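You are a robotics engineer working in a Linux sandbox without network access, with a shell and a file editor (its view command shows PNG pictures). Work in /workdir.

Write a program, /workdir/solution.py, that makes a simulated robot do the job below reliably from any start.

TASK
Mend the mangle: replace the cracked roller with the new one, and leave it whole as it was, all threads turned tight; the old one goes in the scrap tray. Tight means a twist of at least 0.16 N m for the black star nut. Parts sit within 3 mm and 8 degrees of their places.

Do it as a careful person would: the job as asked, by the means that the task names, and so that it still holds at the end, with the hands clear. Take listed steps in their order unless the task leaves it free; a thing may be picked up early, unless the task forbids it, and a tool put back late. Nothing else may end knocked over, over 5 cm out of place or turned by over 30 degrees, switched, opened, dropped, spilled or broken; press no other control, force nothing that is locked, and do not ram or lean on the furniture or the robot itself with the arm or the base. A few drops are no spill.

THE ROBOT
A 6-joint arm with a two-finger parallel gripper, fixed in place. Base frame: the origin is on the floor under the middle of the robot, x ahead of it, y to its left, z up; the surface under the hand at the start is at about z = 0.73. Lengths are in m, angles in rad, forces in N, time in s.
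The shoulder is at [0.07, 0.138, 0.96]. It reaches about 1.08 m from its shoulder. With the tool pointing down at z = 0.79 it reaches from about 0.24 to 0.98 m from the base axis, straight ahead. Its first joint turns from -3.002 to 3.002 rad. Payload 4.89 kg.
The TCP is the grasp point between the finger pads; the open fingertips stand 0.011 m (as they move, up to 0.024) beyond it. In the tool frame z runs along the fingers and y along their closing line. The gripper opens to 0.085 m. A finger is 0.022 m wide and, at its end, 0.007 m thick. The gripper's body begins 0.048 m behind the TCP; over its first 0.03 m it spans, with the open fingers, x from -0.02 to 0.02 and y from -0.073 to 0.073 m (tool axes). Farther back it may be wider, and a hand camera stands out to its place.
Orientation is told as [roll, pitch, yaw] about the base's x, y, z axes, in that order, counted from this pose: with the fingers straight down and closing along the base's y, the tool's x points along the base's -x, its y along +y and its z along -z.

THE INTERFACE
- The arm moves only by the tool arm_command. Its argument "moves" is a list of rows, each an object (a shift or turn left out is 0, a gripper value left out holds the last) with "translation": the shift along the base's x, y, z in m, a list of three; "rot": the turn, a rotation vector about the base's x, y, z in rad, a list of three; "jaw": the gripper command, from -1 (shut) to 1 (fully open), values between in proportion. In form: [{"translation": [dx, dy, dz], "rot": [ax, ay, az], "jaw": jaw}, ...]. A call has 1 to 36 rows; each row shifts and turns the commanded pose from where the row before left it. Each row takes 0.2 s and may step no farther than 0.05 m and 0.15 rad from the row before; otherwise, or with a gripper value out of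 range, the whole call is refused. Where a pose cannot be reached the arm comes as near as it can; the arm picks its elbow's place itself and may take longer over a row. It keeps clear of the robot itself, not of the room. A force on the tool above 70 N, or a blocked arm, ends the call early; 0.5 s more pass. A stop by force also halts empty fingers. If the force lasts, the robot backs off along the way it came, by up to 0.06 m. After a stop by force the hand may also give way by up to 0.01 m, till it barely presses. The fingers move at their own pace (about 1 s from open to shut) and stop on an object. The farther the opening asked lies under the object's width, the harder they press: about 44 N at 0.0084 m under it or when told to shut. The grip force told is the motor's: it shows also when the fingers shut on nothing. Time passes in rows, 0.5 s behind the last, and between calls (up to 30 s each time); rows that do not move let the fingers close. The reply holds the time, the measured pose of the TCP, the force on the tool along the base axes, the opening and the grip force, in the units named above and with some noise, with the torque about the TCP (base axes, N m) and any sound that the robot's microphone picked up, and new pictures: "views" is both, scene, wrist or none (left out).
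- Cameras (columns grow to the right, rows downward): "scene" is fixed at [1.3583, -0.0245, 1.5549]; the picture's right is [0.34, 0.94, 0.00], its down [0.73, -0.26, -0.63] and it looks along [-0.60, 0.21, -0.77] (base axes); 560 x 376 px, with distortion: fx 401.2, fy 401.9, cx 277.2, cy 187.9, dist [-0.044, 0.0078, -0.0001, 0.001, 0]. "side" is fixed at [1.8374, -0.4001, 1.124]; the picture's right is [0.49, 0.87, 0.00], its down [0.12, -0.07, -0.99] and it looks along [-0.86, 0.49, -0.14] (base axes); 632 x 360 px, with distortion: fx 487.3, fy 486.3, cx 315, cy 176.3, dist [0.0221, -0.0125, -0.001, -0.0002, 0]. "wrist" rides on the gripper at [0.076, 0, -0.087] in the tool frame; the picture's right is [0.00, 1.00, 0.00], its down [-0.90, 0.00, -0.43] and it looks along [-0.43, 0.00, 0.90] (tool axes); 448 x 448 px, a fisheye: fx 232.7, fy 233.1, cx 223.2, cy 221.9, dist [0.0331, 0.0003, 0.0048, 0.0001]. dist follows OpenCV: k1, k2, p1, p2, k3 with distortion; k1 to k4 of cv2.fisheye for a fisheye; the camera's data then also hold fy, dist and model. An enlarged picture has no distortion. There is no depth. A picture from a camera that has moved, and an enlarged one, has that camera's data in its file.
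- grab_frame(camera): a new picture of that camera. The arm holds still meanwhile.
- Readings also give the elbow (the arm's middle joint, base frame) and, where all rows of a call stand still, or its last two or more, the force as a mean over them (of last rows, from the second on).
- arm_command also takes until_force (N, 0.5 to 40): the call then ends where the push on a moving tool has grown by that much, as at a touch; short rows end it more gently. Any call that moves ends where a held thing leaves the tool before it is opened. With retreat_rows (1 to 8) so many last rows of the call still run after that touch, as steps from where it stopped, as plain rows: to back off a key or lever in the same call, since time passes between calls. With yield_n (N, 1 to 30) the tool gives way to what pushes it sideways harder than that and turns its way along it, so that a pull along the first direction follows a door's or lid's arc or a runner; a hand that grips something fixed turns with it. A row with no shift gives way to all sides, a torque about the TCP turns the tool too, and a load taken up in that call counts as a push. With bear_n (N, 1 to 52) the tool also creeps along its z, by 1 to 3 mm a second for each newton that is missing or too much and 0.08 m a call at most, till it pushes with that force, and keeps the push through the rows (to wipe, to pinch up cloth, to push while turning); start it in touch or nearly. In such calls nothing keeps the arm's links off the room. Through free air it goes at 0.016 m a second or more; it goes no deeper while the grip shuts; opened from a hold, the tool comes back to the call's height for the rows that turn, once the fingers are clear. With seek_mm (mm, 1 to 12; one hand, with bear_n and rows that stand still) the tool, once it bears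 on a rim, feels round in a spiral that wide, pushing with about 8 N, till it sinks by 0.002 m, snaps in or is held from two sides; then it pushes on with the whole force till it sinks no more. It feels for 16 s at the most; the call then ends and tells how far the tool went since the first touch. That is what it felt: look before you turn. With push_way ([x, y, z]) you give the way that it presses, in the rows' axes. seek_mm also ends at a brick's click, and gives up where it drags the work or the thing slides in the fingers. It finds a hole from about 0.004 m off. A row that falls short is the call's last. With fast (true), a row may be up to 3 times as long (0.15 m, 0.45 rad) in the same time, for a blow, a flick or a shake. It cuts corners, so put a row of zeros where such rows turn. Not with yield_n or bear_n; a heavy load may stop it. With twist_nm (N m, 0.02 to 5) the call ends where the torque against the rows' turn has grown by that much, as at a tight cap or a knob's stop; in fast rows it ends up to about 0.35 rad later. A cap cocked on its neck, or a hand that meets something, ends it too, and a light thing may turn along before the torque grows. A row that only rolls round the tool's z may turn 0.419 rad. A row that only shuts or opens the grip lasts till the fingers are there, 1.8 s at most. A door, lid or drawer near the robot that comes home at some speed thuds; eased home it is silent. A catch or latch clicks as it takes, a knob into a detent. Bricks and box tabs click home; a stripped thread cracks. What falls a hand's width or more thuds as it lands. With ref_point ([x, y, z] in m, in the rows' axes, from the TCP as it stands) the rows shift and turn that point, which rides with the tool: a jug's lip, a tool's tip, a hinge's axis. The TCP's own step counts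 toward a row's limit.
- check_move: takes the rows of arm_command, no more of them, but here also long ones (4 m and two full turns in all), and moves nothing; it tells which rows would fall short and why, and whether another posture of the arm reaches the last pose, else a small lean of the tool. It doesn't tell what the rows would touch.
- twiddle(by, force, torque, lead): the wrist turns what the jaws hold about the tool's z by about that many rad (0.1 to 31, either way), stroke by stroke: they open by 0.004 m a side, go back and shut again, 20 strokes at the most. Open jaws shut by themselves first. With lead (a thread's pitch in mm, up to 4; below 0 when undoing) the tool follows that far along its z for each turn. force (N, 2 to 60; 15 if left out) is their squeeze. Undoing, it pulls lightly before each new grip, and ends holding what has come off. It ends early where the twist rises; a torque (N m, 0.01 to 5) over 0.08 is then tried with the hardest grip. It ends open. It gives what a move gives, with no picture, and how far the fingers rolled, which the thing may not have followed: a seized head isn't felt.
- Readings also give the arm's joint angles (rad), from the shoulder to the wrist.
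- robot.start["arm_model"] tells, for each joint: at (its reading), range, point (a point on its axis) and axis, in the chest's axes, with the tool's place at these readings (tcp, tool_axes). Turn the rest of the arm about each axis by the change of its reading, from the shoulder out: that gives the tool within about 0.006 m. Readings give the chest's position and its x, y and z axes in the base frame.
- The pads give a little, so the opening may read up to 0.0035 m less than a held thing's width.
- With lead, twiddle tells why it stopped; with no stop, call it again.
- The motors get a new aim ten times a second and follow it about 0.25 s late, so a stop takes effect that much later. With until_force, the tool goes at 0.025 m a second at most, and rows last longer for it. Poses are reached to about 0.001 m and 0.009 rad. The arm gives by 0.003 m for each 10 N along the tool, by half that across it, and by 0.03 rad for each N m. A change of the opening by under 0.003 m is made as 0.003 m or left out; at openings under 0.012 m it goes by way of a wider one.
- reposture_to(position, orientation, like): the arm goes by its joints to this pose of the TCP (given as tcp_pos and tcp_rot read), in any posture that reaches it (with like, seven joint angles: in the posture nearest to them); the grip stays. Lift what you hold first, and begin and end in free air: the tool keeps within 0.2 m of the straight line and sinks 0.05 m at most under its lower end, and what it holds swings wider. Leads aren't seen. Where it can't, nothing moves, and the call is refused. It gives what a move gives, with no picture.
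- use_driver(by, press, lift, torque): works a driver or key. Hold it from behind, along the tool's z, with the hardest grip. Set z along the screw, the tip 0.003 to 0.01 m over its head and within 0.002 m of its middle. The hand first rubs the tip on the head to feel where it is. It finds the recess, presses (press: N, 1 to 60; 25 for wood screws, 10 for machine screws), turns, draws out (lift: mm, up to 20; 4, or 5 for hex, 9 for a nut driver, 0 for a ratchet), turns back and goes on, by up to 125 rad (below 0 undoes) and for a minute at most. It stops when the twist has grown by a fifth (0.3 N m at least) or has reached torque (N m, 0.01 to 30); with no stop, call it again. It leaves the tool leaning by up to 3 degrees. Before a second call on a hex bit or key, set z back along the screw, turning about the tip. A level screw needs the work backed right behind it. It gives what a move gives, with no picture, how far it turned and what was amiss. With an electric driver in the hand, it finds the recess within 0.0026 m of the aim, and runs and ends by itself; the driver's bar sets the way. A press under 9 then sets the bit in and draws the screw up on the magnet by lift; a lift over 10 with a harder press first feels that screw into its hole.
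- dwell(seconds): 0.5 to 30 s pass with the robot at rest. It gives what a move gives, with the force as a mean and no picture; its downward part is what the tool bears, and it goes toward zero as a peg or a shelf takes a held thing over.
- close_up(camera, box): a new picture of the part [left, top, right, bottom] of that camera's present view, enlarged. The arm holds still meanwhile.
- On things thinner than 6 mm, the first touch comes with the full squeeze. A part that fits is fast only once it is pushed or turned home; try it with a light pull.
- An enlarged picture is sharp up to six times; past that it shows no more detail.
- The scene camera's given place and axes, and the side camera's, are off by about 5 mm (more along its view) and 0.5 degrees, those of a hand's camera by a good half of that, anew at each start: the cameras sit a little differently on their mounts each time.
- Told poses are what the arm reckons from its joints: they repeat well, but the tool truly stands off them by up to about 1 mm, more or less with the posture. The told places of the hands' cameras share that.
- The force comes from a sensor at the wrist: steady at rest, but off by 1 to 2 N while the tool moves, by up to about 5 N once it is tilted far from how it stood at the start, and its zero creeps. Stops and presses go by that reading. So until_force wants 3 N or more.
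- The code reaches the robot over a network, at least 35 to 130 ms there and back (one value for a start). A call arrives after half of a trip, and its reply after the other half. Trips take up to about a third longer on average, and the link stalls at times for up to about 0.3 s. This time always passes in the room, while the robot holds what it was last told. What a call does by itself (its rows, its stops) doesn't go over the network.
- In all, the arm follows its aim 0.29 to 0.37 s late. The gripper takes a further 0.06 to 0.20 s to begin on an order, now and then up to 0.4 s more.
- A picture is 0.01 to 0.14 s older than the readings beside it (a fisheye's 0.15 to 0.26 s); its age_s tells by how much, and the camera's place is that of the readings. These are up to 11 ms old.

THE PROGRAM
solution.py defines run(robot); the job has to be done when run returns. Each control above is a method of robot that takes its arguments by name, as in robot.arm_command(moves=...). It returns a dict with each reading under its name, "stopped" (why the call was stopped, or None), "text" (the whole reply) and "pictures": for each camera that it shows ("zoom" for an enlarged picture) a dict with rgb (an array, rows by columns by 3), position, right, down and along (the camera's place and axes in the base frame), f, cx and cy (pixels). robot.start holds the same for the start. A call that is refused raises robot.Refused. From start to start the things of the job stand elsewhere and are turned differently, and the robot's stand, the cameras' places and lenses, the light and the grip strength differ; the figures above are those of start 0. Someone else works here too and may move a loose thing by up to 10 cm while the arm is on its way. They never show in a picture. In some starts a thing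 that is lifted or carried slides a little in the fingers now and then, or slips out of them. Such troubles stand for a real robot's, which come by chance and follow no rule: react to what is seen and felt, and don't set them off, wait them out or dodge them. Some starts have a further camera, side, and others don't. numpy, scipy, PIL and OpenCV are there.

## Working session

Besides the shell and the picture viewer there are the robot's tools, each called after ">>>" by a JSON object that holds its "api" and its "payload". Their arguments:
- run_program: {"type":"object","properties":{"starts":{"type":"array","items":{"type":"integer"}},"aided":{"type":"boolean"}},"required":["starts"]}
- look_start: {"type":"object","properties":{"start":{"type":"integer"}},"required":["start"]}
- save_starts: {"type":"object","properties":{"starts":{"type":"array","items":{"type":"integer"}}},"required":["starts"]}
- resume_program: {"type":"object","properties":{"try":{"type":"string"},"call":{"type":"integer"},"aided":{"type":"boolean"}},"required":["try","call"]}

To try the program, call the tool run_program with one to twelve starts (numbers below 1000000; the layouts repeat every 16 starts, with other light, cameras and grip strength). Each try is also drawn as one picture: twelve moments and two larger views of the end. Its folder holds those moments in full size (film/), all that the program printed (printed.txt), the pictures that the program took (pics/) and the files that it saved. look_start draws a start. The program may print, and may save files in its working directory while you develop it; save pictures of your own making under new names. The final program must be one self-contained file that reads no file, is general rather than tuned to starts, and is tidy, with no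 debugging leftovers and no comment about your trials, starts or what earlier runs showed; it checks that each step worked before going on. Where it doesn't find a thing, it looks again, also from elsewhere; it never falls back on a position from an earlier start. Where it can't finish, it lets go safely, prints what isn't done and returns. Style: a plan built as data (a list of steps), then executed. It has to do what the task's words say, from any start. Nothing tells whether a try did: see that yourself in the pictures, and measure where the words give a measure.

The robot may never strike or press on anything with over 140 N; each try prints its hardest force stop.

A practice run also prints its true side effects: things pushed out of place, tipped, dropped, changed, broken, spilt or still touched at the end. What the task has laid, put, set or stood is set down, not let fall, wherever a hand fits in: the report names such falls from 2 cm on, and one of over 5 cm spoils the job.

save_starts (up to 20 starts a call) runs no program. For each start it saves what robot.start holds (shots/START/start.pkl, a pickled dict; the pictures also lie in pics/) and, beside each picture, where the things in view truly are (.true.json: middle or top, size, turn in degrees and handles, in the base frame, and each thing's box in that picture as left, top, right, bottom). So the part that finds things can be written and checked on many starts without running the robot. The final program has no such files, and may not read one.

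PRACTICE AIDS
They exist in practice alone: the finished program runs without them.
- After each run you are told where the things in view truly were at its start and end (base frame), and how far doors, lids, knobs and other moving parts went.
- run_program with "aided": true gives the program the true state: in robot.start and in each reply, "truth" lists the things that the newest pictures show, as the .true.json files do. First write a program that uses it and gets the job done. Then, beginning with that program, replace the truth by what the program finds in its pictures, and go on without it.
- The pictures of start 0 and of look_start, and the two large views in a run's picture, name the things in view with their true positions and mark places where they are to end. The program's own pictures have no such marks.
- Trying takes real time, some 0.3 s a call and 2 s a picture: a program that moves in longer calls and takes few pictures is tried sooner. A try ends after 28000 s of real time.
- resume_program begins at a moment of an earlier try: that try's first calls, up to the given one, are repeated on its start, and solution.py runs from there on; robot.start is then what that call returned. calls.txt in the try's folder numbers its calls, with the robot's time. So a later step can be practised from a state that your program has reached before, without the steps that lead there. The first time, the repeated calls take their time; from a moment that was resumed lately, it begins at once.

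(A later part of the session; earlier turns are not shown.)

>>> {"api": "run_program", "payload": {"starts": [49,50,52,53,54,55,57,58,61,62,63,64], "aided": true}}

```text
start 49: the program ran to its end; ended at 1124 s after 554 calls; force stops 0; side effects: none; picture: runs/020_start49/film.png
truly, at the start (base frame, m): mangle middle [0.441, -0.433, 0.795], turned -173.0 degrees; new roller middle [0.659, -0.51, 0.757], turned -136.0 degrees; pressure block middle [0.558, -0.418, 0.813], turned -173.0 degrees; pressure block middle [0.369, -0.442, 0.812], turned -173.0 degrees; wooden spring bar middle [0.463, -0.431, 0.832], turned -173.0 degrees; black star nut middle [0.582, -0.415, 0.846], turned -173.0 degrees; black star nut middle [0.344, -0.445, 0.846], turned -173.0 degrees; cracked roller middle [0.463, -0.43, 0.79], turned -173.0 degrees; scrap tray top [0.8, -0.183, 0.734], turned -142.0 degrees; roller cradle middle [0.659, -0.51, 0.739], turned -136.0 degrees
truly, at the end (base frame, m): mangle middle [0.441, -0.433, 0.795], turned -173.0 degrees; new roller middle [0.463, -0.429, 0.79], turned -173.0 degrees; pressure block middle [0.558, -0.418, 0.812], turned -173.0 degrees; pressure block middle [0.369, -0.441, 0.812], turned -173.0 degrees; wooden spring bar middle [0.463, -0.43, 0.831], turned -173.0 degrees; black star nut middle [0.582, -0.415, 0.845], turned 10.0 degrees; black star nut middle [0.344, -0.445, 0.845], turned 62.0 degrees; cracked roller middle [0.802, -0.181, 0.749], turned 38.0 degrees; scrap tray top [0.8, -0.183, 0.734], turned -142.0 degrees; roller cradle middle [0.66, -0.511, 0.739], turned -136.0 degrees
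truly, parts that move: mailer right front ear turns from 90 (shut) to 0 (open) degrees: -0 at the start, -0 to -0 on the way, -0 at the end; mailer front wall turns from 90 (shut) to 0 (open) degrees: -0 at the start, -0 to -0 on the way, -0 at the end; mailer left front ear turns from 90 (shut) to 0 (open) degrees: -0 at the start, -0 to -0 on the way, -0 at the end; airer winch crank turns from 0 (shut) to 1440 (open) degrees: 0 at the start, 0 to 0 on the way, 0 at the end
  forced drop #159 ('first block', 0, 0.6, 0) [([-28.0, 95.0, 12.0], 90), ([95.0, 1.0, 82.0], 1)]
  the arm was stopped (forced)
  the first block has slipped out
  forced drop #280 ('new roller', 1, 0.85, 0) [([-61.0, 299.0, 15.0], 141)]
  the arm was stopped (forced)
  the new roller has slipped out
  settle #393 moved [ -0.3   0.7 -12.6] F [ 0.1 -0.4 -0.1]
The mangle is mended.
  END mangle moved [0. 0.] yaw 0; new [1, -1, 60] t136; blo [-95, -1, 82] t0; blo [95, -1, 82] t1; bar [1, 0, 101] t0; nut [-119, -1, 115] t0; nut [121, 0, 115] t0; cra [-366, -206, 19] t0
  [end call 554, t 1124, real 2005]

start 50: the program ran to its end; ended at 451 s after 186 calls; force stops 0; side effects: none; picture: runs/020_start50/film.png
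truly, at the start (base frame, m): mangle middle [0.758, 0.091, 0.795], turned -54.0 degrees; new roller middle [0.812, 0.298, 0.757], turned -65.0 degrees; pressure block middle [0.69, 0.187, 0.813], turned -54.0 degrees; pressure block middle [0.8, 0.032, 0.812], turned -54.0 degrees; wooden spring bar middle [0.746, 0.11, 0.832], turned -54.0 degrees; black star nut middle [0.676, 0.207, 0.846], turned -54.0 degrees; black star nut middle [0.815, 0.012, 0.846], turned -54.0 degrees; cracked roller middle [0.745, 0.109, 0.79], turned -54.0 degrees; scrap tray top [0.459, 0.462, 0.734], turned -27.0 degrees; scrap tray middle [0.459, 0.462, 0.745], turned -27.0 degrees
truly, at the end (base frame, m): mangle middle [0.758, 0.091, 0.795], turned -54.0 degrees; new roller middle [0.812, 0.298, 0.757], turned -65.0 degrees; pressure block middle [0.69, 0.187, 0.813], turned -54.0 degrees; pressure block middle [0.801, 0.032, 0.812], turned -54.0 degrees; wooden spring bar middle [0.746, 0.11, 0.832], turned -54.0 degrees; black star nut middle [0.676, 0.207, 0.846], turned -54.0 degrees; black star nut middle [0.848, 0.029, 0.75], turned -176.0 degrees; cracked roller middle [0.745, 0.109, 0.79], turned -54.0 degrees; scrap tray top [0.459, 0.462, 0.734], turned -27.0 degrees; roller cradle middle [0.812, 0.298, 0.739], turned -65.0 degrees
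  forced drop #70 ('first nut', 0, 0.3, 0) [([119.0, 1.0, 116.0], 0), ([-125.0, -36.0, 20.0], 0)]
  the arm was stopped (forced)
  the first nut has slipped out
  the fingers met something on their way to the first nut
  the fingers met something on their way to the first nut
  the fingers met something on their way to the first nut
  the fingers met something on their way to the first nut
  the fingers met something on their way to the first nut
  the fingers met something on their way to the first nut
  the fingers met something on their way to the first nut
Not done: lay the first nut aside; unscrew the second nut; lay the second nut aside; lay the spring bar aside; lay the first block aside; lay the second block aside; put the cracked roller in the scrap tray; fit the new roller; fit the first block; fit the second block; fit the spring bar; set the first nut on its stud; screw the first nut down; set the second nut on its stud; screw the second nut down; make sure that both nuts are tight; look the mangle over; put the mangle back; withdraw the hand
  END mangle moved [0. 0.] yaw 0; new [-113, 165, 27] t0; blo [-95, 1, 83] t3; blo [96, 0, 82] t3; bar [1, 1, 102] t3; nut [-119, 2, 116] t0; nut [126, 36, 20] t0; cra [1, 0, 60] t3
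  [end call 186, t 450, real 788]

start 52: the program ran to its end; ended at 1127 s after 523 calls; force stops 0; side effects: none; picture: runs/020_start52/film.png
truly, at the start (base frame, m): mangle middle [0.709, 0.162, 0.795], turned -64.0 degrees; new roller middle [0.852, 0.301, 0.757], turned -38.0 degrees; pressure block middle [0.657, 0.268, 0.813], turned -64.0 degrees; pressure block middle [0.741, 0.097, 0.812], turned -64.0 degrees; wooden spring bar middle [0.7, 0.183, 0.832], turned -64.0 degrees; black star nut middle [0.646, 0.29, 0.846], turned -64.0 degrees; black star nut middle [0.752, 0.075, 0.846], turned -64.0 degrees; cracked roller middle [0.699, 0.182, 0.79], turned -64.0 degrees; scrap tray top [0.516, 0.458, 0.734], turned -63.0 degrees; roller cradle middle [0.852, 0.301, 0.739], turned -38.0 degrees
truly, at the end (base frame, m): mangle middle [0.709, 0.162, 0.795], turned -64.0 degrees; new roller middle [0.7, 0.182, 0.79], turned -64.0 degrees; pressure block middle [0.656, 0.268, 0.813], turned -64.0 degrees; pressure block middle [0.74, 0.096, 0.812], turned -64.0 degrees; wooden spring bar middle [0.631, 0.158, 0.736], turned -63.0 degrees; black star nut middle [0.449, 0.323, 0.738], turned 176.0 degrees; black star nut middle [0.869, 0.053, 0.738], turned 114.0 degrees; cracked roller middle [0.516, 0.461, 0.749], turned -63.0 degrees; scrap tray top [0.516, 0.458, 0.734], turned -63.0 degrees; roller cradle middle [0.852, 0.301, 0.739], turned -38.0 degrees; scrap tray middle [0.516, 0.458, 0.745], turned -63.0 degrees
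truly, parts that move: airer winch crank turns from 0 (shut) to 1440 (open) degrees: 0 at the start, 0 to 0 on the way, 0 at the end
  forced drop #159 ('first block', 0, 0.15, 0) [([95.0, -2.0, 83.0], 8), ([-17.0, -164.0, 19.0], 149)]
  the arm was stopped (forced)
  the first block has slipped out
  the first block has not stayed in its place
  the first block has not stayed in its place
  forced drop #407 ('spring bar', 1, 0.5, 0) [([7.0, 71.0, 6.0], 0)]
  the arm was stopped (forced)
  the spring bar has slipped out
  the fingers met something on their way to the spring bar
  the fingers met something on their way to the spring bar
  the fingers met something on their way to the spring bar
  the fingers met something on their way to the spring bar
  the fingers met something on their way to the spring bar
  the fingers met something on their way to the spring bar
  the fingers met something on their way to the spring bar
Not done: fit the spring bar; set the first nut on its stud; screw the first nut down; set the second nut on its stud; screw the second nut down; make sure that both nuts are tight; look the mangle over; put the mangle back; withdraw the hand
  END mangle moved [0. 0.] yaw 0; new [1, 1, 60] t2; blo [-96, -1, 83] t5; blo [96, -1, 82] t5; bar [-8, -72, 6] t0; nut [-236, -163, 8] t0; nut [191, 96, 8] t0; cra [-330, -42, 19] t0
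  [end call 523, t 1127, real 1836]

start 53: the program ran to its end; ended at 1132 s after 532 calls; force stops 1, the hardest at 70 N; side effects: none; picture: runs/020_start53/film.png
truly, at the start (base frame, m): mangle middle [0.787, 0.152, 0.795], turned 0.0 degrees; new roller middle [0.882, 0.385, 0.757], turned -31.0 degrees; pressure block middle [0.669, 0.151, 0.813], turned 0.0 degrees; pressure block middle [0.859, 0.152, 0.812], turned 0.0 degrees; wooden spring bar middle [0.764, 0.152, 0.832], turned 0.0 degrees; black star nut middle [0.644, 0.151, 0.846], turned 0.0 degrees; black star nut middle [0.884, 0.152, 0.846], turned 0.0 degrees; cracked roller middle [0.764, 0.151, 0.79], turned 0.0 degrees; scrap tray top [0.511, 0.52, 0.734], turned -57.0 degrees
truly, at the end (base frame, m): mangle middle [0.786, 0.152, 0.795], turned 0.0 degrees; new roller middle [0.764, 0.152, 0.79], turned 180.0 degrees; pressure block middle [0.669, 0.153, 0.812], turned -1.0 degrees; pressure block middle [0.859, 0.153, 0.813], turned 0.0 degrees; wooden spring bar middle [0.764, 0.152, 0.832], turned 0.0 degrees; black star nut middle [0.644, 0.153, 0.845], turned -119.0 degrees; black star nut middle [0.883, 0.118, 0.75], turned -175.0 degrees; cracked roller middle [0.511, 0.521, 0.749], turned 123.0 degrees; scrap tray top [0.511, 0.52, 0.734], turned -57.0 degrees; roller cradle middle [0.882, 0.385, 0.739], turned -31.0 degrees
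truly, parts that move: airer winch crank turns from 0 (shut) to 1440 (open) degrees: 0 at the start, 0 to 0 on the way, 0 at the end
  forced drop #140 ('spring bar', 0, 0.1, 0) [([6.0, -92.0, 6.0], 180)]
  the arm was stopped (forced)
  the spring bar has slipped out
  the fingers have not got the first block
  forced drop #420 ('second nut', 1, 0.8, 0) [([-120.0, -0.0, 115.0], 0), ([120.0, -32.0, 20.0], 0)]
  the arm was stopped (forced)
  the second nut has slipped out
  the fingers met something on their way to the second nut
  the fingers met something on their way to the second nut
  the fingers met something on their way to the second nut
  the fingers met something on their way to the second nut
  the fingers met something on their way to the second nut
  the fingers met something on their way to the second nut
  the arm was stopped (stopped in row 4: the force on the tool passed its limit at 70 N (the readings are from after the stop); the commanded pose is now the measured one)
Not done: set the second nut on its stud; screw the second nut down; make sure that both nuts are tight; look the mangle over; put the mangle back; withdraw the hand
  END mangle moved [-1.  0.] yaw 0; new [1, 0, 60] t1; blo [-94, 1, 82] t1; blo [96, 1, 83] t5; bar [1, 0, 102] t179; nut [-119, 1, 115] t0; nut [120, -34, 20] t0; cra [-252, 369, 19] t0
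  [end call 532, t 1132, real 1825]

start 54: the program ran to its end; ended at 2308 s after 1745 calls; force stops 0; side effects: none; picture: runs/020_start54/film.png
truly, at the start (base frame, m): mangle middle [0.498, 0.638, 0.795], turned 32.0 degrees; new roller middle [0.472, 0.83, 0.757], turned 3.0 degrees; pressure block middle [0.399, 0.575, 0.813], turned 32.0 degrees; pressure block middle [0.56, 0.676, 0.812], turned 32.0 degrees; wooden spring bar middle [0.479, 0.627, 0.832], turned 32.0 degrees; black star nut middle [0.378, 0.562, 0.846], turned 32.0 degrees; black star nut middle [0.581, 0.69, 0.846], turned 32.0 degrees; cracked roller middle [0.479, 0.625, 0.79], turned 32.0 degrees; scrap tray top [0.138, 0.714, 0.734], turned -20.0 degrees
truly, at the end (base frame, m): mangle middle [0.499, 0.637, 0.795], turned 32.0 degrees; new roller middle [0.479, 0.625, 0.79], turned 32.0 degrees; pressure block middle [0.398, 0.575, 0.812], turned 32.0 degrees; pressure block middle [0.56, 0.676, 0.812], turned 32.0 degrees; wooden spring bar middle [0.479, 0.626, 0.831], turned 32.0 degrees; black star nut middle [0.378, 0.562, 0.845], turned -60.0 degrees; black star nut middle [0.581, 0.689, 0.845], turned 58.0 degrees; cracked roller middle [0.135, 0.714, 0.749], turned 160.0 degrees; scrap tray top [0.137, 0.714, 0.734], turned -20.0 degrees; roller cradle middle [0.472, 0.83, 0.739], turned 3.0 degrees; scrap tray middle [0.137, 0.714, 0.745], turned -20.0 degrees
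truly, parts that move: airer winch crank turns from 0 (shut) to 1440 (open) degrees: 0 at the start, 0 to 0 on the way, 0 at the end
  forced drop #195 ('cracked roller', 0, 0.15, 0) [([-80.0, 154.0, 15.0], 137)]
  the arm was stopped (forced)
  the cracked roller has slipped out
  forced drop #248 ('new roller', 1, 0.5, 0) [([37.0, 96.0, 39.0], 46)]
  the arm was stopped (forced)
  the new roller has slipped out
  settle #478 moved [ -0.7  -0.3 -13.1] F [0.2 0.9 1.4]
  both nuts are drawn up, but one turns back more easily than the other
The mangle is mended.
  END mangle moved [ 1. -1.] yaw 0; new [0, 0, 60] t64; blo [-96, 1, 82] t0; blo [95, 1, 82] t0; bar [0, 1, 101] t0; nut [-119, 1, 115] t0; nut [120, 1, 115] t0; cra [-245, 258, 19] t141
  [end call 1745, t 2308, real 4963]

start 55: the program ran to its end; ended at 1192 s after 641 calls; force stops 0; side effects: none; picture: runs/020_start55/film.png
truly, at the start (base frame, m): mangle middle [0.387, -0.575, 0.795], turned -141.0 degrees; new roller middle [0.603, -0.668, 0.757], turned -138.0 degrees; pressure block middle [0.479, -0.501, 0.813], turned -141.0 degrees; pressure block middle [0.331, -0.62, 0.812], turned -141.0 degrees; wooden spring bar middle [0.405, -0.561, 0.832], turned -141.0 degrees; black star nut middle [0.498, -0.485, 0.846], turned -141.0 degrees; black star nut middle [0.311, -0.636, 0.846], turned -141.0 degrees; cracked roller middle [0.404, -0.56, 0.79], turned -141.0 degrees; scrap tray top [0.73, -0.307, 0.734], turned -130.0 degrees; scrap tray middle [0.73, -0.307, 0.745], turned -130.0 degrees
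truly, at the end (base frame, m): mangle middle [0.387, -0.574, 0.795], turned -141.0 degrees; new roller middle [0.405, -0.561, 0.79], turned -141.0 degrees; pressure block middle [0.478, -0.5, 0.812], turned -141.0 degrees; pressure block middle [0.33, -0.62, 0.812], turned -141.0 degrees; wooden spring bar middle [0.404, -0.56, 0.831], turned -141.0 degrees; black star nut middle [0.498, -0.485, 0.845], turned -13.0 degrees; black star nut middle [0.311, -0.636, 0.845], turned -18.0 degrees; cracked roller middle [0.73, -0.307, 0.749], turned -130.0 degrees; scrap tray top [0.73, -0.307, 0.734], turned -130.0 degrees; roller cradle middle [0.603, -0.668, 0.739], turned -138.0 degrees
truly, parts that move: airer winch crank turns from 0 (shut) to 1440 (open) degrees: 0 at the start, 0 to 0 on the way, 0 at the end
  forced drop #125 ('second nut', 0, 0.6, 0.5) [([99.0, -99.0, 8.0], 0), ([-174.0, -102.0, 8.0], 0)]
  the arm was stopped (forced)
  the second nut has slipped out
  forced drop #269 ('first block', 1, 0.3, 0) [([126.0, -114.0, 13.0], 0), ([5.0, -193.0, 24.0], 90)]
  the arm was stopped (forced)
  the first block has slipped out
The mangle is mended.
  END mangle moved [0. 1.] yaw 0; new [1, 1, 60] t6; blo [-94, 0, 82] t0; blo [96, 0, 82] t0; bar [1, 0, 101] t0; nut [-119, 1, 115] t0; nut [121, 0, 115] t0; cra [-412, 8, 19] t0
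  [end call 641, t 1192, real 2132]

start 57: the program ran to its end; ended at 1250 s after 403 calls; force stops 0; side effects: mg nut0 on the floor; picture: runs/020_start57/film.png
truly, at the start (base frame, m): mangle middle [0.931, -0.038, 0.795], turned 15.0 degrees; new roller middle [0.95, 0.179, 0.757], turned 24.0 degrees; pressure block middle [0.817, -0.069, 0.813], turned 15.0 degrees; pressure block middle [1.001, -0.019, 0.812], turned 15.0 degrees; wooden spring bar middle [0.909, -0.043, 0.832], turned 15.0 degrees; black star nut middle [0.793, -0.075, 0.846], turned 15.0 degrees; black star nut middle [1.025, -0.012, 0.846], turned 15.0 degrees; cracked roller middle [0.909, -0.044, 0.79], turned 15.0 degrees; scrap tray top [0.594, 0.007, 0.734], turned 19.0 degrees; scrap tray middle [0.594, 0.007, 0.745], turned 19.0 degrees
truly, at the end (base frame, m): mangle middle [0.817, -0.089, 0.795], turned 15.0 degrees; new roller middle [0.95, 0.179, 0.757], turned 24.0 degrees; pressure block middle [0.703, -0.119, 0.813], turned 15.0 degrees; pressure block middle [0.887, -0.07, 0.812], turned 15.0 degrees; wooden spring bar middle [0.795, -0.095, 0.832], turned 15.0 degrees; black star nut middle [2.863, -1.653, 0.008], turned -101.0 degrees; black star nut middle [0.911, -0.063, 0.846], turned 15.0 degrees; cracked roller middle [0.795, -0.094, 0.79], turned 15.0 degrees; scrap tray top [0.56, -0.012, 0.734], turned 41.0 degrees; scrap tray middle [0.56, -0.012, 0.745], turned 41.0 degrees; roller cradle middle [0.95, 0.179, 0.739], turned 24.0 degrees
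truly, parts that move: airer winch crank turns from 0 (shut) to 1440 (open) degrees: 0 at the start, 0 to 0 on the way, 0 at the end
  forced drop #83 ('first nut', 0, 0.9, 0.5) [([1595.0, -2037.0, -720.0], 170), ([120.0, 1.0, 116.0], 0)]
  the arm was stopped (forced)
  the first nut has slipped out
  the fingers met something on their way to the first nut
  the fingers met something on their way to the first nut
  the fingers have not got the first nut
  the fingers have not got the first nut
  the fingers met something on their way to the first nut
  the fingers have not got the first nut
  the fingers have not got the first nut
Not done: lay the first nut aside; unscrew the second nut; lay the second nut aside; lay the spring bar aside; lay the first block aside; lay the second block aside; put the cracked roller in the scrap tray; fit the new roller; fit the first block; fit the second block; fit the spring bar; set the first nut on its stud; screw the first nut down; set the second nut on its stud; screw the second nut down; make sure that both nuts are tight; look the mangle over; put the mangle back; withdraw the hand
  END mangle moved [-114.  -51.] yaw 0; new [221, 224, 27] t0; blo [-95, 1, 83] t3; blo [96, 0, 82] t3; bar [0, 0, 102] t3; nut [1594, -2040, -722] t180; nut [121, 1, 116] t0; cra [0, 1, 60] t3
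  [end call 403, t 1250, real 1893]

start 58: the program ran to its end; ended at 1105 s after 576 calls; force stops 0; side effects: none; picture: runs/020_start58/film.png
truly, at the start (base frame, m): mangle middle [0.364, -0.557, 0.795], turned -156.0 degrees; new roller middle [0.578, -0.63, 0.757], turned -155.0 degrees; pressure block middle [0.472, -0.51, 0.813], turned -156.0 degrees; pressure block middle [0.298, -0.586, 0.812], turned -156.0 degrees; wooden spring bar middle [0.385, -0.549, 0.832], turned -156.0 degrees; black star nut middle [0.495, -0.5, 0.846], turned -156.0 degrees; black star nut middle [0.275, -0.596, 0.846], turned -156.0 degrees; cracked roller middle [0.384, -0.548, 0.79], turned -156.0 degrees; scrap tray top [0.706, -0.292, 0.734], turned -131.0 degrees; scrap tray middle [0.706, -0.292, 0.745], turned -131.0 degrees
truly, at the end (base frame, m): mangle middle [0.364, -0.557, 0.795], turned -156.0 degrees; new roller middle [0.385, -0.549, 0.79], turned -156.0 degrees; pressure block middle [0.471, -0.51, 0.812], turned -156.0 degrees; pressure block middle [0.297, -0.587, 0.812], turned -156.0 degrees; wooden spring bar middle [0.384, -0.548, 0.831], turned -156.0 degrees; black star nut middle [0.494, -0.5, 0.845], turned -31.0 degrees; black star nut middle [0.275, -0.596, 0.845], turned 59.0 degrees; cracked roller middle [0.707, -0.293, 0.749], turned -131.0 degrees; scrap tray top [0.706, -0.292, 0.734], turned -131.0 degrees; roller cradle middle [0.578, -0.631, 0.739], turned -155.0 degrees
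truly, parts that move: airer winch crank turns from 0 (shut) to 1440 (open) degrees: 0 at the start, 0 to 0 on the way, 0 at the end
  forced drop #184 ('second block', 0, 0.5, 0.4) [([39.0, -98.0, 13.0], 0), ([-130.0, -132.0, 13.0], 0)]
  the arm was stopped (forced)
  the second block has slipped out
  forced drop #248 ('new roller', 1, 0.05, 0) [([127.0, -328.0, 15.0], 90)]
  the arm was stopped (forced)
  the new roller has slipped out
  the fingers met something on their way to the new roller
  settle #357 moved [ -2.2  -0.8 -33.1] F [ 1.3 -0.5  0.9]
The mangle is mended.
  END mangle moved [0. 0.] yaw 0; new [1, 1, 60] t112; blo [-94, 1, 82] t0; blo [96, 0, 82] t0; bar [1, 0, 101] t0; nut [-119, 1, 115] t0; nut [120, -1, 115] t0; cra [-398, -102, 19] t0
  [end call 576, t 1105, real 1996]

start 61: the program ran to its end; ended at 1022 s after 541 calls; force stops 0; side effects: none; picture: runs/020_start61/film.png
truly, at the start (base frame, m): mangle middle [0.72, 0.411, 0.795], turned 1.0 degrees; new roller middle [0.66, 0.692, 0.757], turned 10.0 degrees; pressure block middle [0.602, 0.408, 0.813], turned 1.0 degrees; pressure block middle [0.792, 0.412, 0.812], turned 1.0 degrees; wooden spring bar middle [0.697, 0.411, 0.832], turned 1.0 degrees; black star nut middle [0.577, 0.408, 0.846], turned 1.0 degrees; black star nut middle [0.817, 0.413, 0.846], turned 1.0 degrees; cracked roller middle [0.697, 0.41, 0.79], turned 1.0 degrees; scrap tray top [0.31, 0.526, 0.734], turned -21.0 degrees
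truly, at the end (base frame, m): mangle middle [0.72, 0.411, 0.795], turned 1.0 degrees; new roller middle [0.697, 0.411, 0.79], turned 1.0 degrees; pressure block middle [0.602, 0.408, 0.812], turned 1.0 degrees; pressure block middle [0.792, 0.412, 0.812], turned -179.0 degrees; wooden spring bar middle [0.697, 0.41, 0.831], turned 1.0 degrees; black star nut middle [0.577, 0.408, 0.845], turned -74.0 degrees; black star nut middle [0.817, 0.413, 0.845], turned -157.0 degrees; cracked roller middle [0.31, 0.526, 0.749], turned 159.0 degrees; scrap tray top [0.31, 0.526, 0.734], turned -21.0 degrees; roller cradle middle [0.661, 0.692, 0.739], turned 10.0 degrees; scrap tray middle [0.31, 0.526, 0.745], turned -21.0 degrees
truly, parts that move: airer winch crank turns from 0 (shut) to 1440 (open) degrees: 0 at the start, 0 to 0 on the way, 0 at the end
  forced drop #195 ('cracked roller', 0, 0.6, 0) [([-161.0, 82.0, 15.0], 90)]
  the arm was stopped (forced)
  the cracked roller has slipped out
  forced drop #328 ('first nut', 1, 0.5, 0) [([-185.0, -10.0, 8.0], 0), ([159.0, -114.0, 8.0], 0)]
  the arm was stopped (forced)
  the first nut has slipped out
The mangle is mended.
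  END mangle moved [0. 0.] yaw 0; new [0, 0, 60] t4; blo [-95, -1, 82] t0; blo [95, 0, 82] t0; bar [0, -1, 101] t0; nut [-120, -1, 115] t0; nut [120, 0, 115] t0; cra [-385, 122, 19] t90
  [end call 541, t 1022, real 1769]

start 62: the program ran to its end; ended at 373 s after 165 calls; force stops 7, the hardest at 130 N; side effects: none; picture: runs/020_start62/film.png
truly, at the start (base frame, m): mangle middle [0.476, -0.637, 0.795], turned -74.0 degrees; new roller middle [0.678, -0.54, 0.757], turned -82.0 degrees; pressure block middle [0.442, -0.524, 0.813], turned -74.0 degrees; pressure block middle [0.496, -0.706, 0.812], turned -74.0 degrees; wooden spring bar middle [0.47, -0.615, 0.832], turned -74.0 degrees; black star nut middle [0.435, -0.5, 0.846], turned -74.0 degrees; black star nut middle [0.503, -0.73, 0.846], turned -74.0 degrees; cracked roller middle [0.469, -0.615, 0.79], turned -74.0 degrees; scrap tray top [0.553, -0.214, 0.734], turned -105.0 degrees
truly, at the end (base frame, m): mangle middle [0.476, -0.637, 0.795], turned -73.0 degrees; new roller middle [0.678, -0.54, 0.757], turned -82.0 degrees; pressure block middle [0.442, -0.524, 0.813], turned -74.0 degrees; pressure block middle [0.496, -0.706, 0.812], turned -73.0 degrees; wooden spring bar middle [0.47, -0.615, 0.832], turned -74.0 degrees; black star nut middle [0.786, -0.24, 0.738], turned 166.0 degrees; black star nut middle [0.58, -0.565, 0.738], turned 166.0 degrees; cracked roller middle [0.469, -0.615, 0.79], turned -73.0 degrees; scrap tray top [0.553, -0.214, 0.734], turned -105.0 degrees; roller cradle middle [0.678, -0.54, 0.739], turned -82.0 degrees; scrap tray middle [0.553, -0.214, 0.745], turned -105.0 degrees
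truly, parts that move: airer winch crank turns from 0 (shut) to 1440 (open) degrees: 0 at the start, 0 to 0.8 on the way, 0.8 at the end
  forced drop #124 ('second nut', 0, 0.1, 0) [([270.0, -410.0, 8.0], 180), ([17.0, -121.0, 8.0], 0)]
  the arm was stopped (forced)
  the second nut has slipped out
  the arm was stopped (stopped in row 14: the force on the tool passed its limit at 104 N (the readings are from after the stop); the commanded pose is now the measured one)
  the arm was stopped (stopped in row 3: the force on the tool passed its limit at 121 N (the readings are from after the stop); the commanded pose is now the measured one)
  the arm was stopped (stopped in row 3: the force on the tool passed its limit at 130 N (the readings are from after the stop); the commanded pose is now the measured one)
  the arm was stopped (stopped in row 4: the force on the tool passed its limit at 127 N (the readings are from after the stop); the commanded pose is now the measured one)
  the arm was stopped (stopped in row 4: the force on the tool passed its limit at 126 N (the readings are from after the stop); the commanded pose is now the measured one)
  the arm was stopped (stopped in row 2: the force on the tool passed its limit at 92 N (the readings are from after the stop); the commanded pose is now the measured one)
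  the arm was stopped (stopped in row 2: the force on the tool passed its limit at 105 N (the readings are from after the stop); the commanded pose is now the measured one)
Not done: lay the second nut aside; lay the spring bar aside; lay the first block aside; lay the second block aside; put the cracked roller in the scrap tray; fit the new roller; fit the first block; fit the second block; fit the spring bar; set the first nut on its stud; screw the first nut down; set the second nut on its stud; screw the second nut down; make sure that both nuts are tight; look the mangle over; put the mangle back; withdraw the hand
  END mangle moved [0. 0.] yaw 1; new [-11, 222, 27] t0; blo [-95, 1, 83] t3; blo [95, -1, 82] t3; bar [0, 1, 102] t3; nut [-266, 413, 8] t180; nut [-15, 121, 8] t0; cra [0, 0, 60] t3
  [end call 165, t 373, real 662]

start 63: the program ran to its end; ended at 1463 s after 742 calls; force stops 0; side effects: none; picture: runs/020_start63/film.png
truly, at the start (base frame, m): mangle middle [0.452, -0.589, 0.795], turned -86.0 degrees; new roller middle [0.666, -0.452, 0.757], turned -98.0 degrees; pressure block middle [0.444, -0.472, 0.813], turned -86.0 degrees; pressure block middle [0.457, -0.661, 0.812], turned -86.0 degrees; wooden spring bar middle [0.451, -0.566, 0.832], turned -86.0 degrees; black star nut middle [0.442, -0.447, 0.846], turned -86.0 degrees; black star nut middle [0.458, -0.686, 0.846], turned -86.0 degrees; cracked roller middle [0.45, -0.566, 0.79], turned -86.0 degrees; scrap tray top [0.552, -0.102, 0.734], turned -74.0 degrees; airer winch crank middle [0.849, -0.23, 1.155], turned to 0.0 degrees (shut 0.0, open 1440.0); scrap tray middle [0.552, -0.102, 0.745], turned -74.0 degrees; roller cradle middle [0.666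, -0.452, 0.739], turned -98.0 degrees
truly, at the end (base frame, m): mangle middle [0.453, -0.588, 0.795], turned -85.0 degrees; new roller middle [0.452, -0.566, 0.79], turned -85.0 degrees; pressure block middle [0.443, -0.472, 0.812], turned 94.0 degrees; pressure block middle [0.46, -0.661, 0.812], turned -85.0 degrees; wooden spring bar middle [0.451, -0.566, 0.831], turned -85.0 degrees; black star nut middle [0.441, -0.446, 0.845], turned 15.0 degrees; black star nut middle [0.461, -0.686, 0.845], turned 155.0 degrees; cracked roller middle [0.552, -0.101, 0.749], turned -74.0 degrees; scrap tray top [0.552, -0.102, 0.734], turned -74.0 degrees; roller cradle middle [0.666, -0.452, 0.739], turned -98.0 degrees
truly, parts that move: airer winch crank turns from 0 (shut) to 1440 (open) degrees: 0 at the start, 0 to 0 on the way, 0 at the end; mailer front wall turns from 90 (shut) to 0 (open) degrees: -0 at the start, -0 to -0 on the way, -0 at the end
  forced drop #70 ('first nut', 0, 0.0, 0) [([119.0, -2.0, 116.0], 0), ([-120.0, -1.0, 124.0], 0)]
  the arm was stopped (forced)
  the first nut has slipped out
  the first block sticks
  forced drop #227 ('second block', 0, 0.0, 0) [([96.0, -3.0, 83.0], 15), ([-65.0, -123.0, 13.0], 0)]
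  the arm was stopped (forced)
  the second block has slipped out
  forced drop #351 ('cracked roller', 0, 0.0, 0) [([0.0, 1.0, 60.0], 14)]
  the arm was stopped (forced)
  the cracked roller has slipped out
The mangle is mended.
  END mangle moved [1. 1.] yaw 1; new [1, 1, 60] t6; blo [-93, 0, 82] t0; blo [96, 1, 82] t0; bar [1, 0, 101] t0; nut [-120, 0, 115] t0; nut [121, -1, 115] t0; cra [-454, 141, 19] t11
  [end call 742, t 1462, real 2555]

start 64: the program ran to its end; ended at 492 s after 228 calls; force stops 7, the hardest at 84 N; side effects: none; picture: runs/020_start64/film.png
truly, at the start (base frame, m): mangle middle [0.951, 0.149, 0.795], turned 20.0 degrees; new roller middle [0.885, 0.344, 0.757], turned 6.0 degrees; pressure block middle [0.84, 0.11, 0.813], turned 20.0 degrees; pressure block middle [1.019, 0.173, 0.812], turned 20.0 degrees; wooden spring bar middle [0.93, 0.142, 0.832], turned 20.0 degrees; black star nut middle [0.817, 0.101, 0.846], turned 20.0 degrees; black star nut middle [1.043, 0.181, 0.846], turned 20.0 degrees; cracked roller middle [0.93, 0.141, 0.79], turned 20.0 degrees; scrap tray top [0.557, 0.166, 0.734], turned 3.0 degrees; airer winch crank middle [0.68, 0.499, 1.155], turned to 0.0 degrees (shut 0.0, open 1440.0); scrap tray middle [0.557, 0.166, 0.745], turned 3.0 degrees
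truly, at the end (base frame, m): mangle middle [0.817, 0.058, 0.795], turned 20.0 degrees; new roller middle [0.885, 0.344, 0.757], turned 6.0 degrees; pressure block middle [0.47, -0.028, 0.743], turned 20.0 degrees; pressure block middle [0.964, 0.005, 0.742], turned 152.0 degrees; wooden spring bar middle [0.859, 0.202, 0.736], turned 20.0 degrees; black star nut middle [0.549, -0.01, 0.738], turned -161.0 degrees; black star nut middle [0.93, -0.029, 0.738], turned -161.0 degrees; cracked roller middle [0.796, 0.052, 0.79], turned 20.0 degrees; scrap tray top [0.557, 0.166, 0.734], turned 3.0 degrees; scrap tray middle [0.557, 0.166, 0.745], turned 3.0 degrees; roller cradle middle [0.885, 0.343, 0.739], turned 6.0 degrees
truly, parts that move: airer winch crank turns from 0 (shut) to 1440 (open) degrees: 0 at the start, 0 to 0 on the way, -0 at the end
  the arm was stopped (stopped in row 6: the held thing left the tool; the commanded pose is now the measured one)
  the second block has slipped out
  the arm was stopped (stopped in row 11: the force on the tool passed its limit at 73 N (the readings are from after the stop); the commanded pose is now the measured one)
  the arm was stopped (stopped in row 4: the force on the tool passed its limit at 74 N (the readings are from after the stop); the commanded pose is now the measured one)
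  the arm was stopped (stopped in row 3: the force on the tool passed its limit at 82 N (the readings are from after the stop); the commanded pose is now the measured one)
  the arm was stopped (stopped in row 3: the force on the tool passed its limit at 80 N (the readings are from after the stop); the commanded pose is now the measured one)
  the arm was stopped (stopped in row 3: the force on the tool passed its limit at 75 N (the readings are from after the stop); the commanded pose is now the measured one)
  the arm was stopped (stopped in row 3: the force on the tool passed its limit at 73 N (the readings are from after the stop); the commanded pose is now the measured one)
  the arm was stopped (stopped in row 3: the force on the tool passed its limit at 84 N (the readings are from after the stop); the commanded pose is now the measured one)
Not done: lay the second block aside; put the cracked roller in the scrap tray; fit the new roller; fit the first block; fit the second block; fit the spring bar; set the first nut on its stud; screw the first nut down; set the second nut on its stud; screw the second nut down; make sure that both nuts are tight; look the mangle over; put the mangle back; withdraw the hand
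  END mangle moved [-134.  -91.] yaw 0; new [185, 245, 27] t0; blo [-332, 38, 13] t0; blo [143, -100, 12] t90; bar [112, 121, 6] t0; nut [-252, 28, 8] t0; nut [99, -120, 8] t0; cra [1, 2, 60] t3
  [end call 228, t 491, real 895]
```

```bash
cd /workdir
grep -n "" runs/020_start64/trace.txt | sed -n '/lay the second block aside/,$p' | cut -c1-200 | head -60
```

```text
81:lay the second block aside
82:  [call 180, t 366, real 696]
83:    #182 spot mangle ok 0.71/0.00 n1 [795.4  50.2 730. ] y19.7 l[0. 0.] ERR [0. 0. 0.] yaw -0.3 tilt 0 0.2s
84:    #182 spot second block ok 0.76/0.00 n1 [884.6  80.8 812.6] y18.3 l[ 1.  -0.2] ERR [-0.4 -1.2  0.6] yaw -0.7 tilt 4 0.3s
85:    #184 spot mangle ok 0.68/0.00 n1 [795.4  50.5 730. ] y19.7 l[0. 0.] ERR [0.  0.4 0. ] yaw -0.3 tilt 0 0.1s
86:    #184 spot second block ok 0.77/0.00 n1 [884.6  81.3 812.6] y18.9 l[1.4 1.2] ERR [-0.4 -0.7  0.6] yaw -0.1 tilt 4 0.2s
87:    #188 held second block 0.78 n1 [ -0.8   0.  -26.5] y-0.2 l[0.3 2.4] moved [-0.4  0.   0. ] ERR [-0.8 -0.8  0.6] yaw 0.5 tilt 2
88:      #191 t383 STOP stopped in row 6: the held thing left the tool; the commanded pose is now the measured one thud F[-0.5, 0.0, -0.1] z0.9049
89:  the arm was stopped (stopped in row 6: the held thing left the tool; the commanded pose is now the measured one)
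90:  the second block has slipped out
91:    #200 spot second block MISSED 0.34/0.34 n64 [861.4 -33.6 743. ] y18.5 l[0. 0.] ERR [-102.6  -38.6    1. ] yaw 46.5 tilt 90 27.9s
92:    #206 spot second block ok 0.51/0.48 n64 [639.2 465.2 740.8] y1.3 lUP[10.   0.6  0.8] ERR [169.2 493.2  -2.2] yaw -18.7 tilt 0 37.5s
93:      #207 t465 STOP stopped in row 11: the force on the tool passed its limit at 73 N (the readings are from a  F[-0.9, 0.3, 0.2] z0.9501
94:  the arm was stopped (stopped in row 11: the force on the tool passed its limit at 73 N (the readings are from after the stop); the commanded pose is now the measured one)
95:      #210 t468 STOP stopped in row 4: the force on the tool passed its limit at 74 N (the readings are from af  F[-1.8, -1.7, -2.2] z0.9437
96:  the arm was stopped (stopped in row 4: the force on the tool passed its limit at 74 N (the readings are from after the stop); the commanded pose is now the measured one)
97:      #213 t473 STOP stopped in row 3: the force on the tool passed its limit at 82 N (the readings are from af  F[-0.5, -0.7, -0.3] z0.9424
98:  the arm was stopped (stopped in row 3: the force on the tool passed its limit at 82 N (the readings are from after the stop); the commanded pose is now the measured one)
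99:      #216 t476 STOP stopped in row 3: the force on the tool passed its limit at 80 N (the readings are from af  F[-1.3, 0.6, 0.2] z0.9403
100:  the arm was stopped (stopped in row 3: the force on the tool passed its limit at 80 N (the readings are from after the stop); the commanded pose is now the measured one)
101:      #219 t480 STOP stopped in row 3: the force on the tool passed its limit at 75 N (the readings are from af  F[-0.9, 1.5, 0.1] z0.9382
102:  the arm was stopped (stopped in row 3: the force on the tool passed its limit at 75 N (the readings are from after the stop); the commanded pose is now the measured one)
103:      #222 t483 STOP stopped in row 3: the force on the tool passed its limit at 73 N (the readings are from af  F[-0.9, 0.1, -0.7] z0.9370
104:  the arm was stopped (stopped in row 3: the force on the tool passed its limit at 73 N (the readings are from after the stop); the commanded pose is now the measured one)
105:      #225 t487 STOP stopped in row 3: the force on the tool passed its limit at 84 N (the readings are from af  F[-1.3, 1.4, -0.3] z0.9334
106:  the arm was stopped (stopped in row 3: the force on the tool passed its limit at 84 N (the readings are from after the stop); the commanded pose is now the measured one)
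107:  [call 225, t 487, real 889]
108:  [call 226, t 488, real 891]
109:Not done: lay the second block aside; put the cracked roller in the scrap tray; fit the new roller; fit the first block; fit the second block; fit the spring bar; set the first nut on its stud; sc
110:  END mangle moved [-134.  -91.] yaw 0; new [185, 245, 27] t0; blo [-332, 38, 13] t0; blo [143, -100, 12] t90; bar [112, 121, 6] t0; nut [-252, 28, 8] t0; nut [99, -120, 8] t0; cra [1, 2, 60] t3
111:  [end call 228, t 491, real 895]
```

View /workdir/runs/020_start64/film.png

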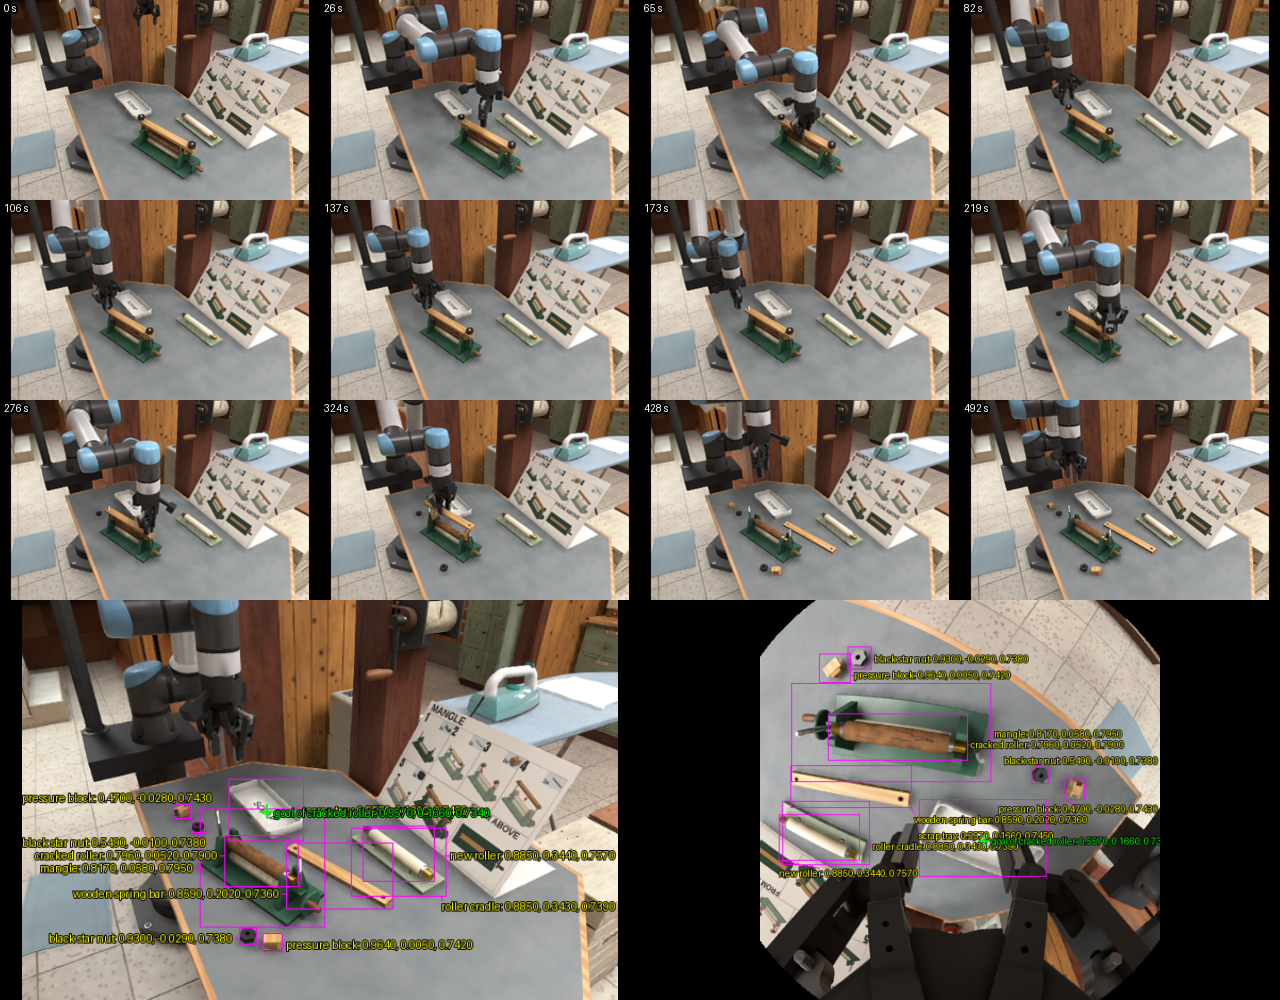

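```bash
cd /workdir && for s in 62 57; do echo == $s; sed -n '/forced drop/,$p' runs/020_start$s/trace.txt | grep -v "arm was stopped" | cut -c1-175 | head -34; done
```

```text
== 62
  forced drop #124 ('second nut', 0, 0.1, 0) [([270.0, -410.0, 8.0], 180), ([17.0, -121.0, 8.0], 0)]
  the second nut has slipped out
    #131 spot second nut ok 0.37/0.24 n62 [ 570.9 -560.2  756.1] y-44.3 lUP[-8.7 -4.9  0.4] ERR [-9.1  4.8 18.1] yaw 29.7 tilt 0 15.4s
    #137 spot second nut MISSED 0.31/0.20 n62 [ 570.9 -560.2  756.1] y-44.3 lUP[-8.7 -4.9  0.4] ERR [-9.1  4.8 18.1] yaw 29.7 tilt 0 7.7s
    #143 spot second nut ok 0.61/0.49 n62 [ 779.5 -251.1  746. ] y27.4 lUP[-8.7 -5.   0. ] ERR [ -6.5 -11.1   8. ] yaw -18.6 tilt 180 18.8s
      #144 t346 STOP stopped in row 14: the force on the tool passed its limit at 104 N (the readings are from   F[-1.1, -0.7, -1.2] z0.9354
      #147 t350 STOP stopped in row 3: the force on the tool passed its limit at 121 N (the readings are from a  F[0.5, 0.9, -1.2] z0.9327
      #150 t353 STOP stopped in row 3: the force on the tool passed its limit at 130 N (the readings are from a  F[0.2, 1.5, -1.7] z0.9294
      #153 t357 STOP stopped in row 4: the force on the tool passed its limit at 127 N (the readings are from a  F[1.0, 1.3, -1.5] z0.9243
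      #156 t361 STOP stopped in row 4: the force on the tool passed its limit at 126 N (the readings are from a  F[-0.5, -0.6, -2.1] z0.9173
      #159 t364 STOP stopped in row 2: the force on the tool passed its limit at 92 N (the readings are from af  F[2.8, 2.2, -1.0] z0.9166
      #162 t368 STOP stopped in row 2: the force on the tool passed its limit at 105 N (the readings are from a  F[-1.3, -1.9, -1.4] z0.9177
  [call 162, t 368, real 657]
  [call 163, t 369, real 658]
Not done: lay the second nut aside; lay the spring bar aside; lay the first block aside; lay the second block aside; put the cracked roller in the scrap tray; fit the new roll
  END mangle moved [0. 0.] yaw 1; new [-11, 222, 27] t0; blo [-95, 1, 83] t3; blo [95, -1, 82] t3; bar [0, 1, 102] t3; nut [-266, 413, 8] t180; nut [-15, 121, 8] t0; cra [0, 0
  [end call 165, t 373, real 662]
== 57
  forced drop #83 ('first nut', 0, 0.9, 0.5) [([1595.0, -2037.0, -720.0], 170), ([120.0, 1.0, 116.0], 0)]
  the first nut has slipped out
    #90 spot first nut ok 0.40/0.30 n62 [706.6   7.4 744.5] y-98.3 lUP[-8.6 -5.  -1. ] ERR [-204.4   70.4 -101.5] yaw 6.7 tilt 0 9.4s
    #96 spot first nut ok 0.60/0.59 n62 [613.2 -51.3 745.9] y-100.1 lUP[ 8.5  4.9 -1.9] ERR [-297.8   11.7 -100.1] yaw 4.9 tilt 0 6.9s
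    #102 spot first nut ok 0.51/0.47 n62 [593.4 -56.7 746.9] y-100.5 lUP[ 8.7  4.9 -0.9] ERR [-317.6    6.3  -99.1] yaw 4.5 tilt 0 6.9s
      #106 t258 STOP stopped in row 6: the force on the tool changed by as much as was asked; the commanded pos  F[-0.1, -0.8, 1.2] z0.7803
  the fingers met something on their way to the first nut
    #115 spot first nut ok 0.39/0.34 n62 [598.8 -55.8 747.9] y-114.0 lUP[ 7.1  7.  -0.6] ERR [-312.2    7.2  -98.1] yaw -9.0 tilt 0 10.9s
      #119 t298 STOP stopped in row 5: the force on the tool changed by as much as was asked; the commanded pos  F[0.3, -1.7, 1.2] z0.7807
  the fingers met something on their way to the first nut
    #128 spot first nut MISSED 0.35/0.33 n62 [598.8 -55.8 747.9] y-114.0 lUP[ 7.1  7.  -0.6] ERR [-312.2    7.2  -98.1] yaw -9.0 tilt 0 10.5s
    #134 spot first nut ok 0.39/0.33 n62 [578.8 -62.6 745. ] y-94.2 lUP[8.7 5.  0.1] ERR [-332.2    0.4 -101. ] yaw 10.8 tilt 0 10.3s
    #140 spot first nut MISSED 0.35/0.34 n62 [578.8 -62.6 745. ] y-94.2 lUP[8.7 5.  0.1] ERR [-332.2    0.4 -101. ] yaw 10.8 tilt 0 12.2s
    #146 spot first nut ok 0.37/0.34 n62 [577.1 -62.7 745.7] y-82.0 lUP[9.7 2.6 0.5] ERR [-333.9    0.3 -100.3] yaw 23.0 tilt 0 10.7s
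    #152 spot first nut MISSED 0.35/0.33 n62 [577.1 -62.7 745.7] y-82.0 lUP[9.7 2.6 0.5] ERR [-333.9    0.3 -100.3] yaw 23.0 tilt 0 15.9s
    #158 spot first nut ok 0.48/0.36 n62 [578.2 -63.  746.5] y-109.0 lUP[7.1 7.1 0.7] ERR [-332.8   -0.   -99.5] yaw -4.0 tilt 0 28.2s
    #164 spot first nut ok 0.37/0.32 n62 [577.9 -64.5 747.7] y-114.9 lUP[ 7.1  7.1 -0.3] ERR [-333.1   -1.5  -98.3] yaw -9.9 tilt 0 11.4s
    #167 spot first nut ok 0.57/0.00 n4 [578.7 -65.1 747.7] y-116.0 lUP[ 7.1  7.1 -0.5] ERR [-332.3   -2.1  -98.3] yaw -11.0 tilt 0 0.2s
    #169 spot first nut MISSED 0.23/0.22 n12 [578.7 -65.1 747.7] y-116.0 lUP[ 7.1  7.1 -0.5] ERR [-332.3   -2.1  -98.3] yaw -11.0 tilt 0 1.5s
    #176 spot first nut ok 0.37/0.35 n62 [689.3  79.6 744.4] y-172.8 lUP[8.5 5.3 0.1] ERR [-221.7  142.6 -101.6] yaw -7.8 tilt 0 11.9s
    #182 spot first nut ok 0.47/0.34 n62 [689.4  82.  744.2] y72.6 lUP[8.6 5.  0.6] ERR [-221.6  145.  -101.8] yaw -2.4 tilt 0 9.3s
    #185 spot first nut MISSED 0.34/0.25 n12 [689.4  82.  744.2] y72.6 lUP[8.6 5.  0.6] ERR [-221.6  145.  -101.8] yaw -2.4 tilt 0 1.2s
    #192 spot first nut ok 0.52/0.35 n62 [688.   82.2 744.5] y62.4 lUP[6.9 7.1 1. ] ERR [-223.   145.2 -101.5] yaw -12.6 tilt 0 25.1s
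  the fingers have not got the first nut
    #206 spot first nut MISSED 0.35/0.33 n62 [688.   82.2 744.5] y62.4 lUP[6.9 7.1 1. ] ERR [-223.   145.2 -101.5] yaw -12.6 tilt 0 10.7s
    #212 spot first nut ok 0.43/0.35 n62 [687.   80.5 745.3] y46.2 lUP[4.8 8.7 1.1] ERR [-224.   143.5 -100.7] yaw -28.8 tilt 0 24.6s
    #218 spot first nut ok 0.47/0.40 n62 [686.7  76.2 745.9] y21.2 lUP[ 0.  10.   0.8] ERR [-224.3  139.2 -100.1] yaw 6.2 tilt 0 5.9s
    #221 spot first nut ok 0.61/0.00 n4 [688.6  75.2 745.9] y-2.5 lUP[-2.6  9.6  0.8] ERR [-222.4  138.2 -100.1] yaw -17.5 tilt 0 0.1s
    #223 spot first nut ok 0.36/0.25 n12 [686.2  76.1 745.9] y10.1 lUP[ 0.  10.   0.8] ERR [-224.8  139.1 -100.1] yaw -4.9 tilt 0 0.7s
  the fingers have not got the first nut
    #235 spot first nut MISSED 0.33/0.32 n62 [686.2  76.1 745.9] y10.1 lUP[ 0.  10.   0.8] ERR [-224.8  139.1 -100.1] yaw -4.9 tilt 0 9.6s
    #241 spot first nut ok 0.39/0.33 n62 [685.3  74.9 746.1] y21.2 lUP[2.7 9.6 0.8] ERR [-225.7  137.9  -99.9] yaw 6.2 tilt 0 10.1s
    #247 spot first nut ok 0.43/0.36 n62 [701.1 -10.2 745.6] y78.8 lUP[ 0.  10.  -0.1] ERR [-209.9   52.8 -100.4] yaw 3.8 tilt 0 6.1s
    #253 spot first nut ok 0.43/0.43 n62 [697.4  -5.9 755.5] y137.7 lUP[-8.7 -4.9  0.7] ERR [-213.6   57.1  -90.5] yaw 2.7 tilt 0 10.3s
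```

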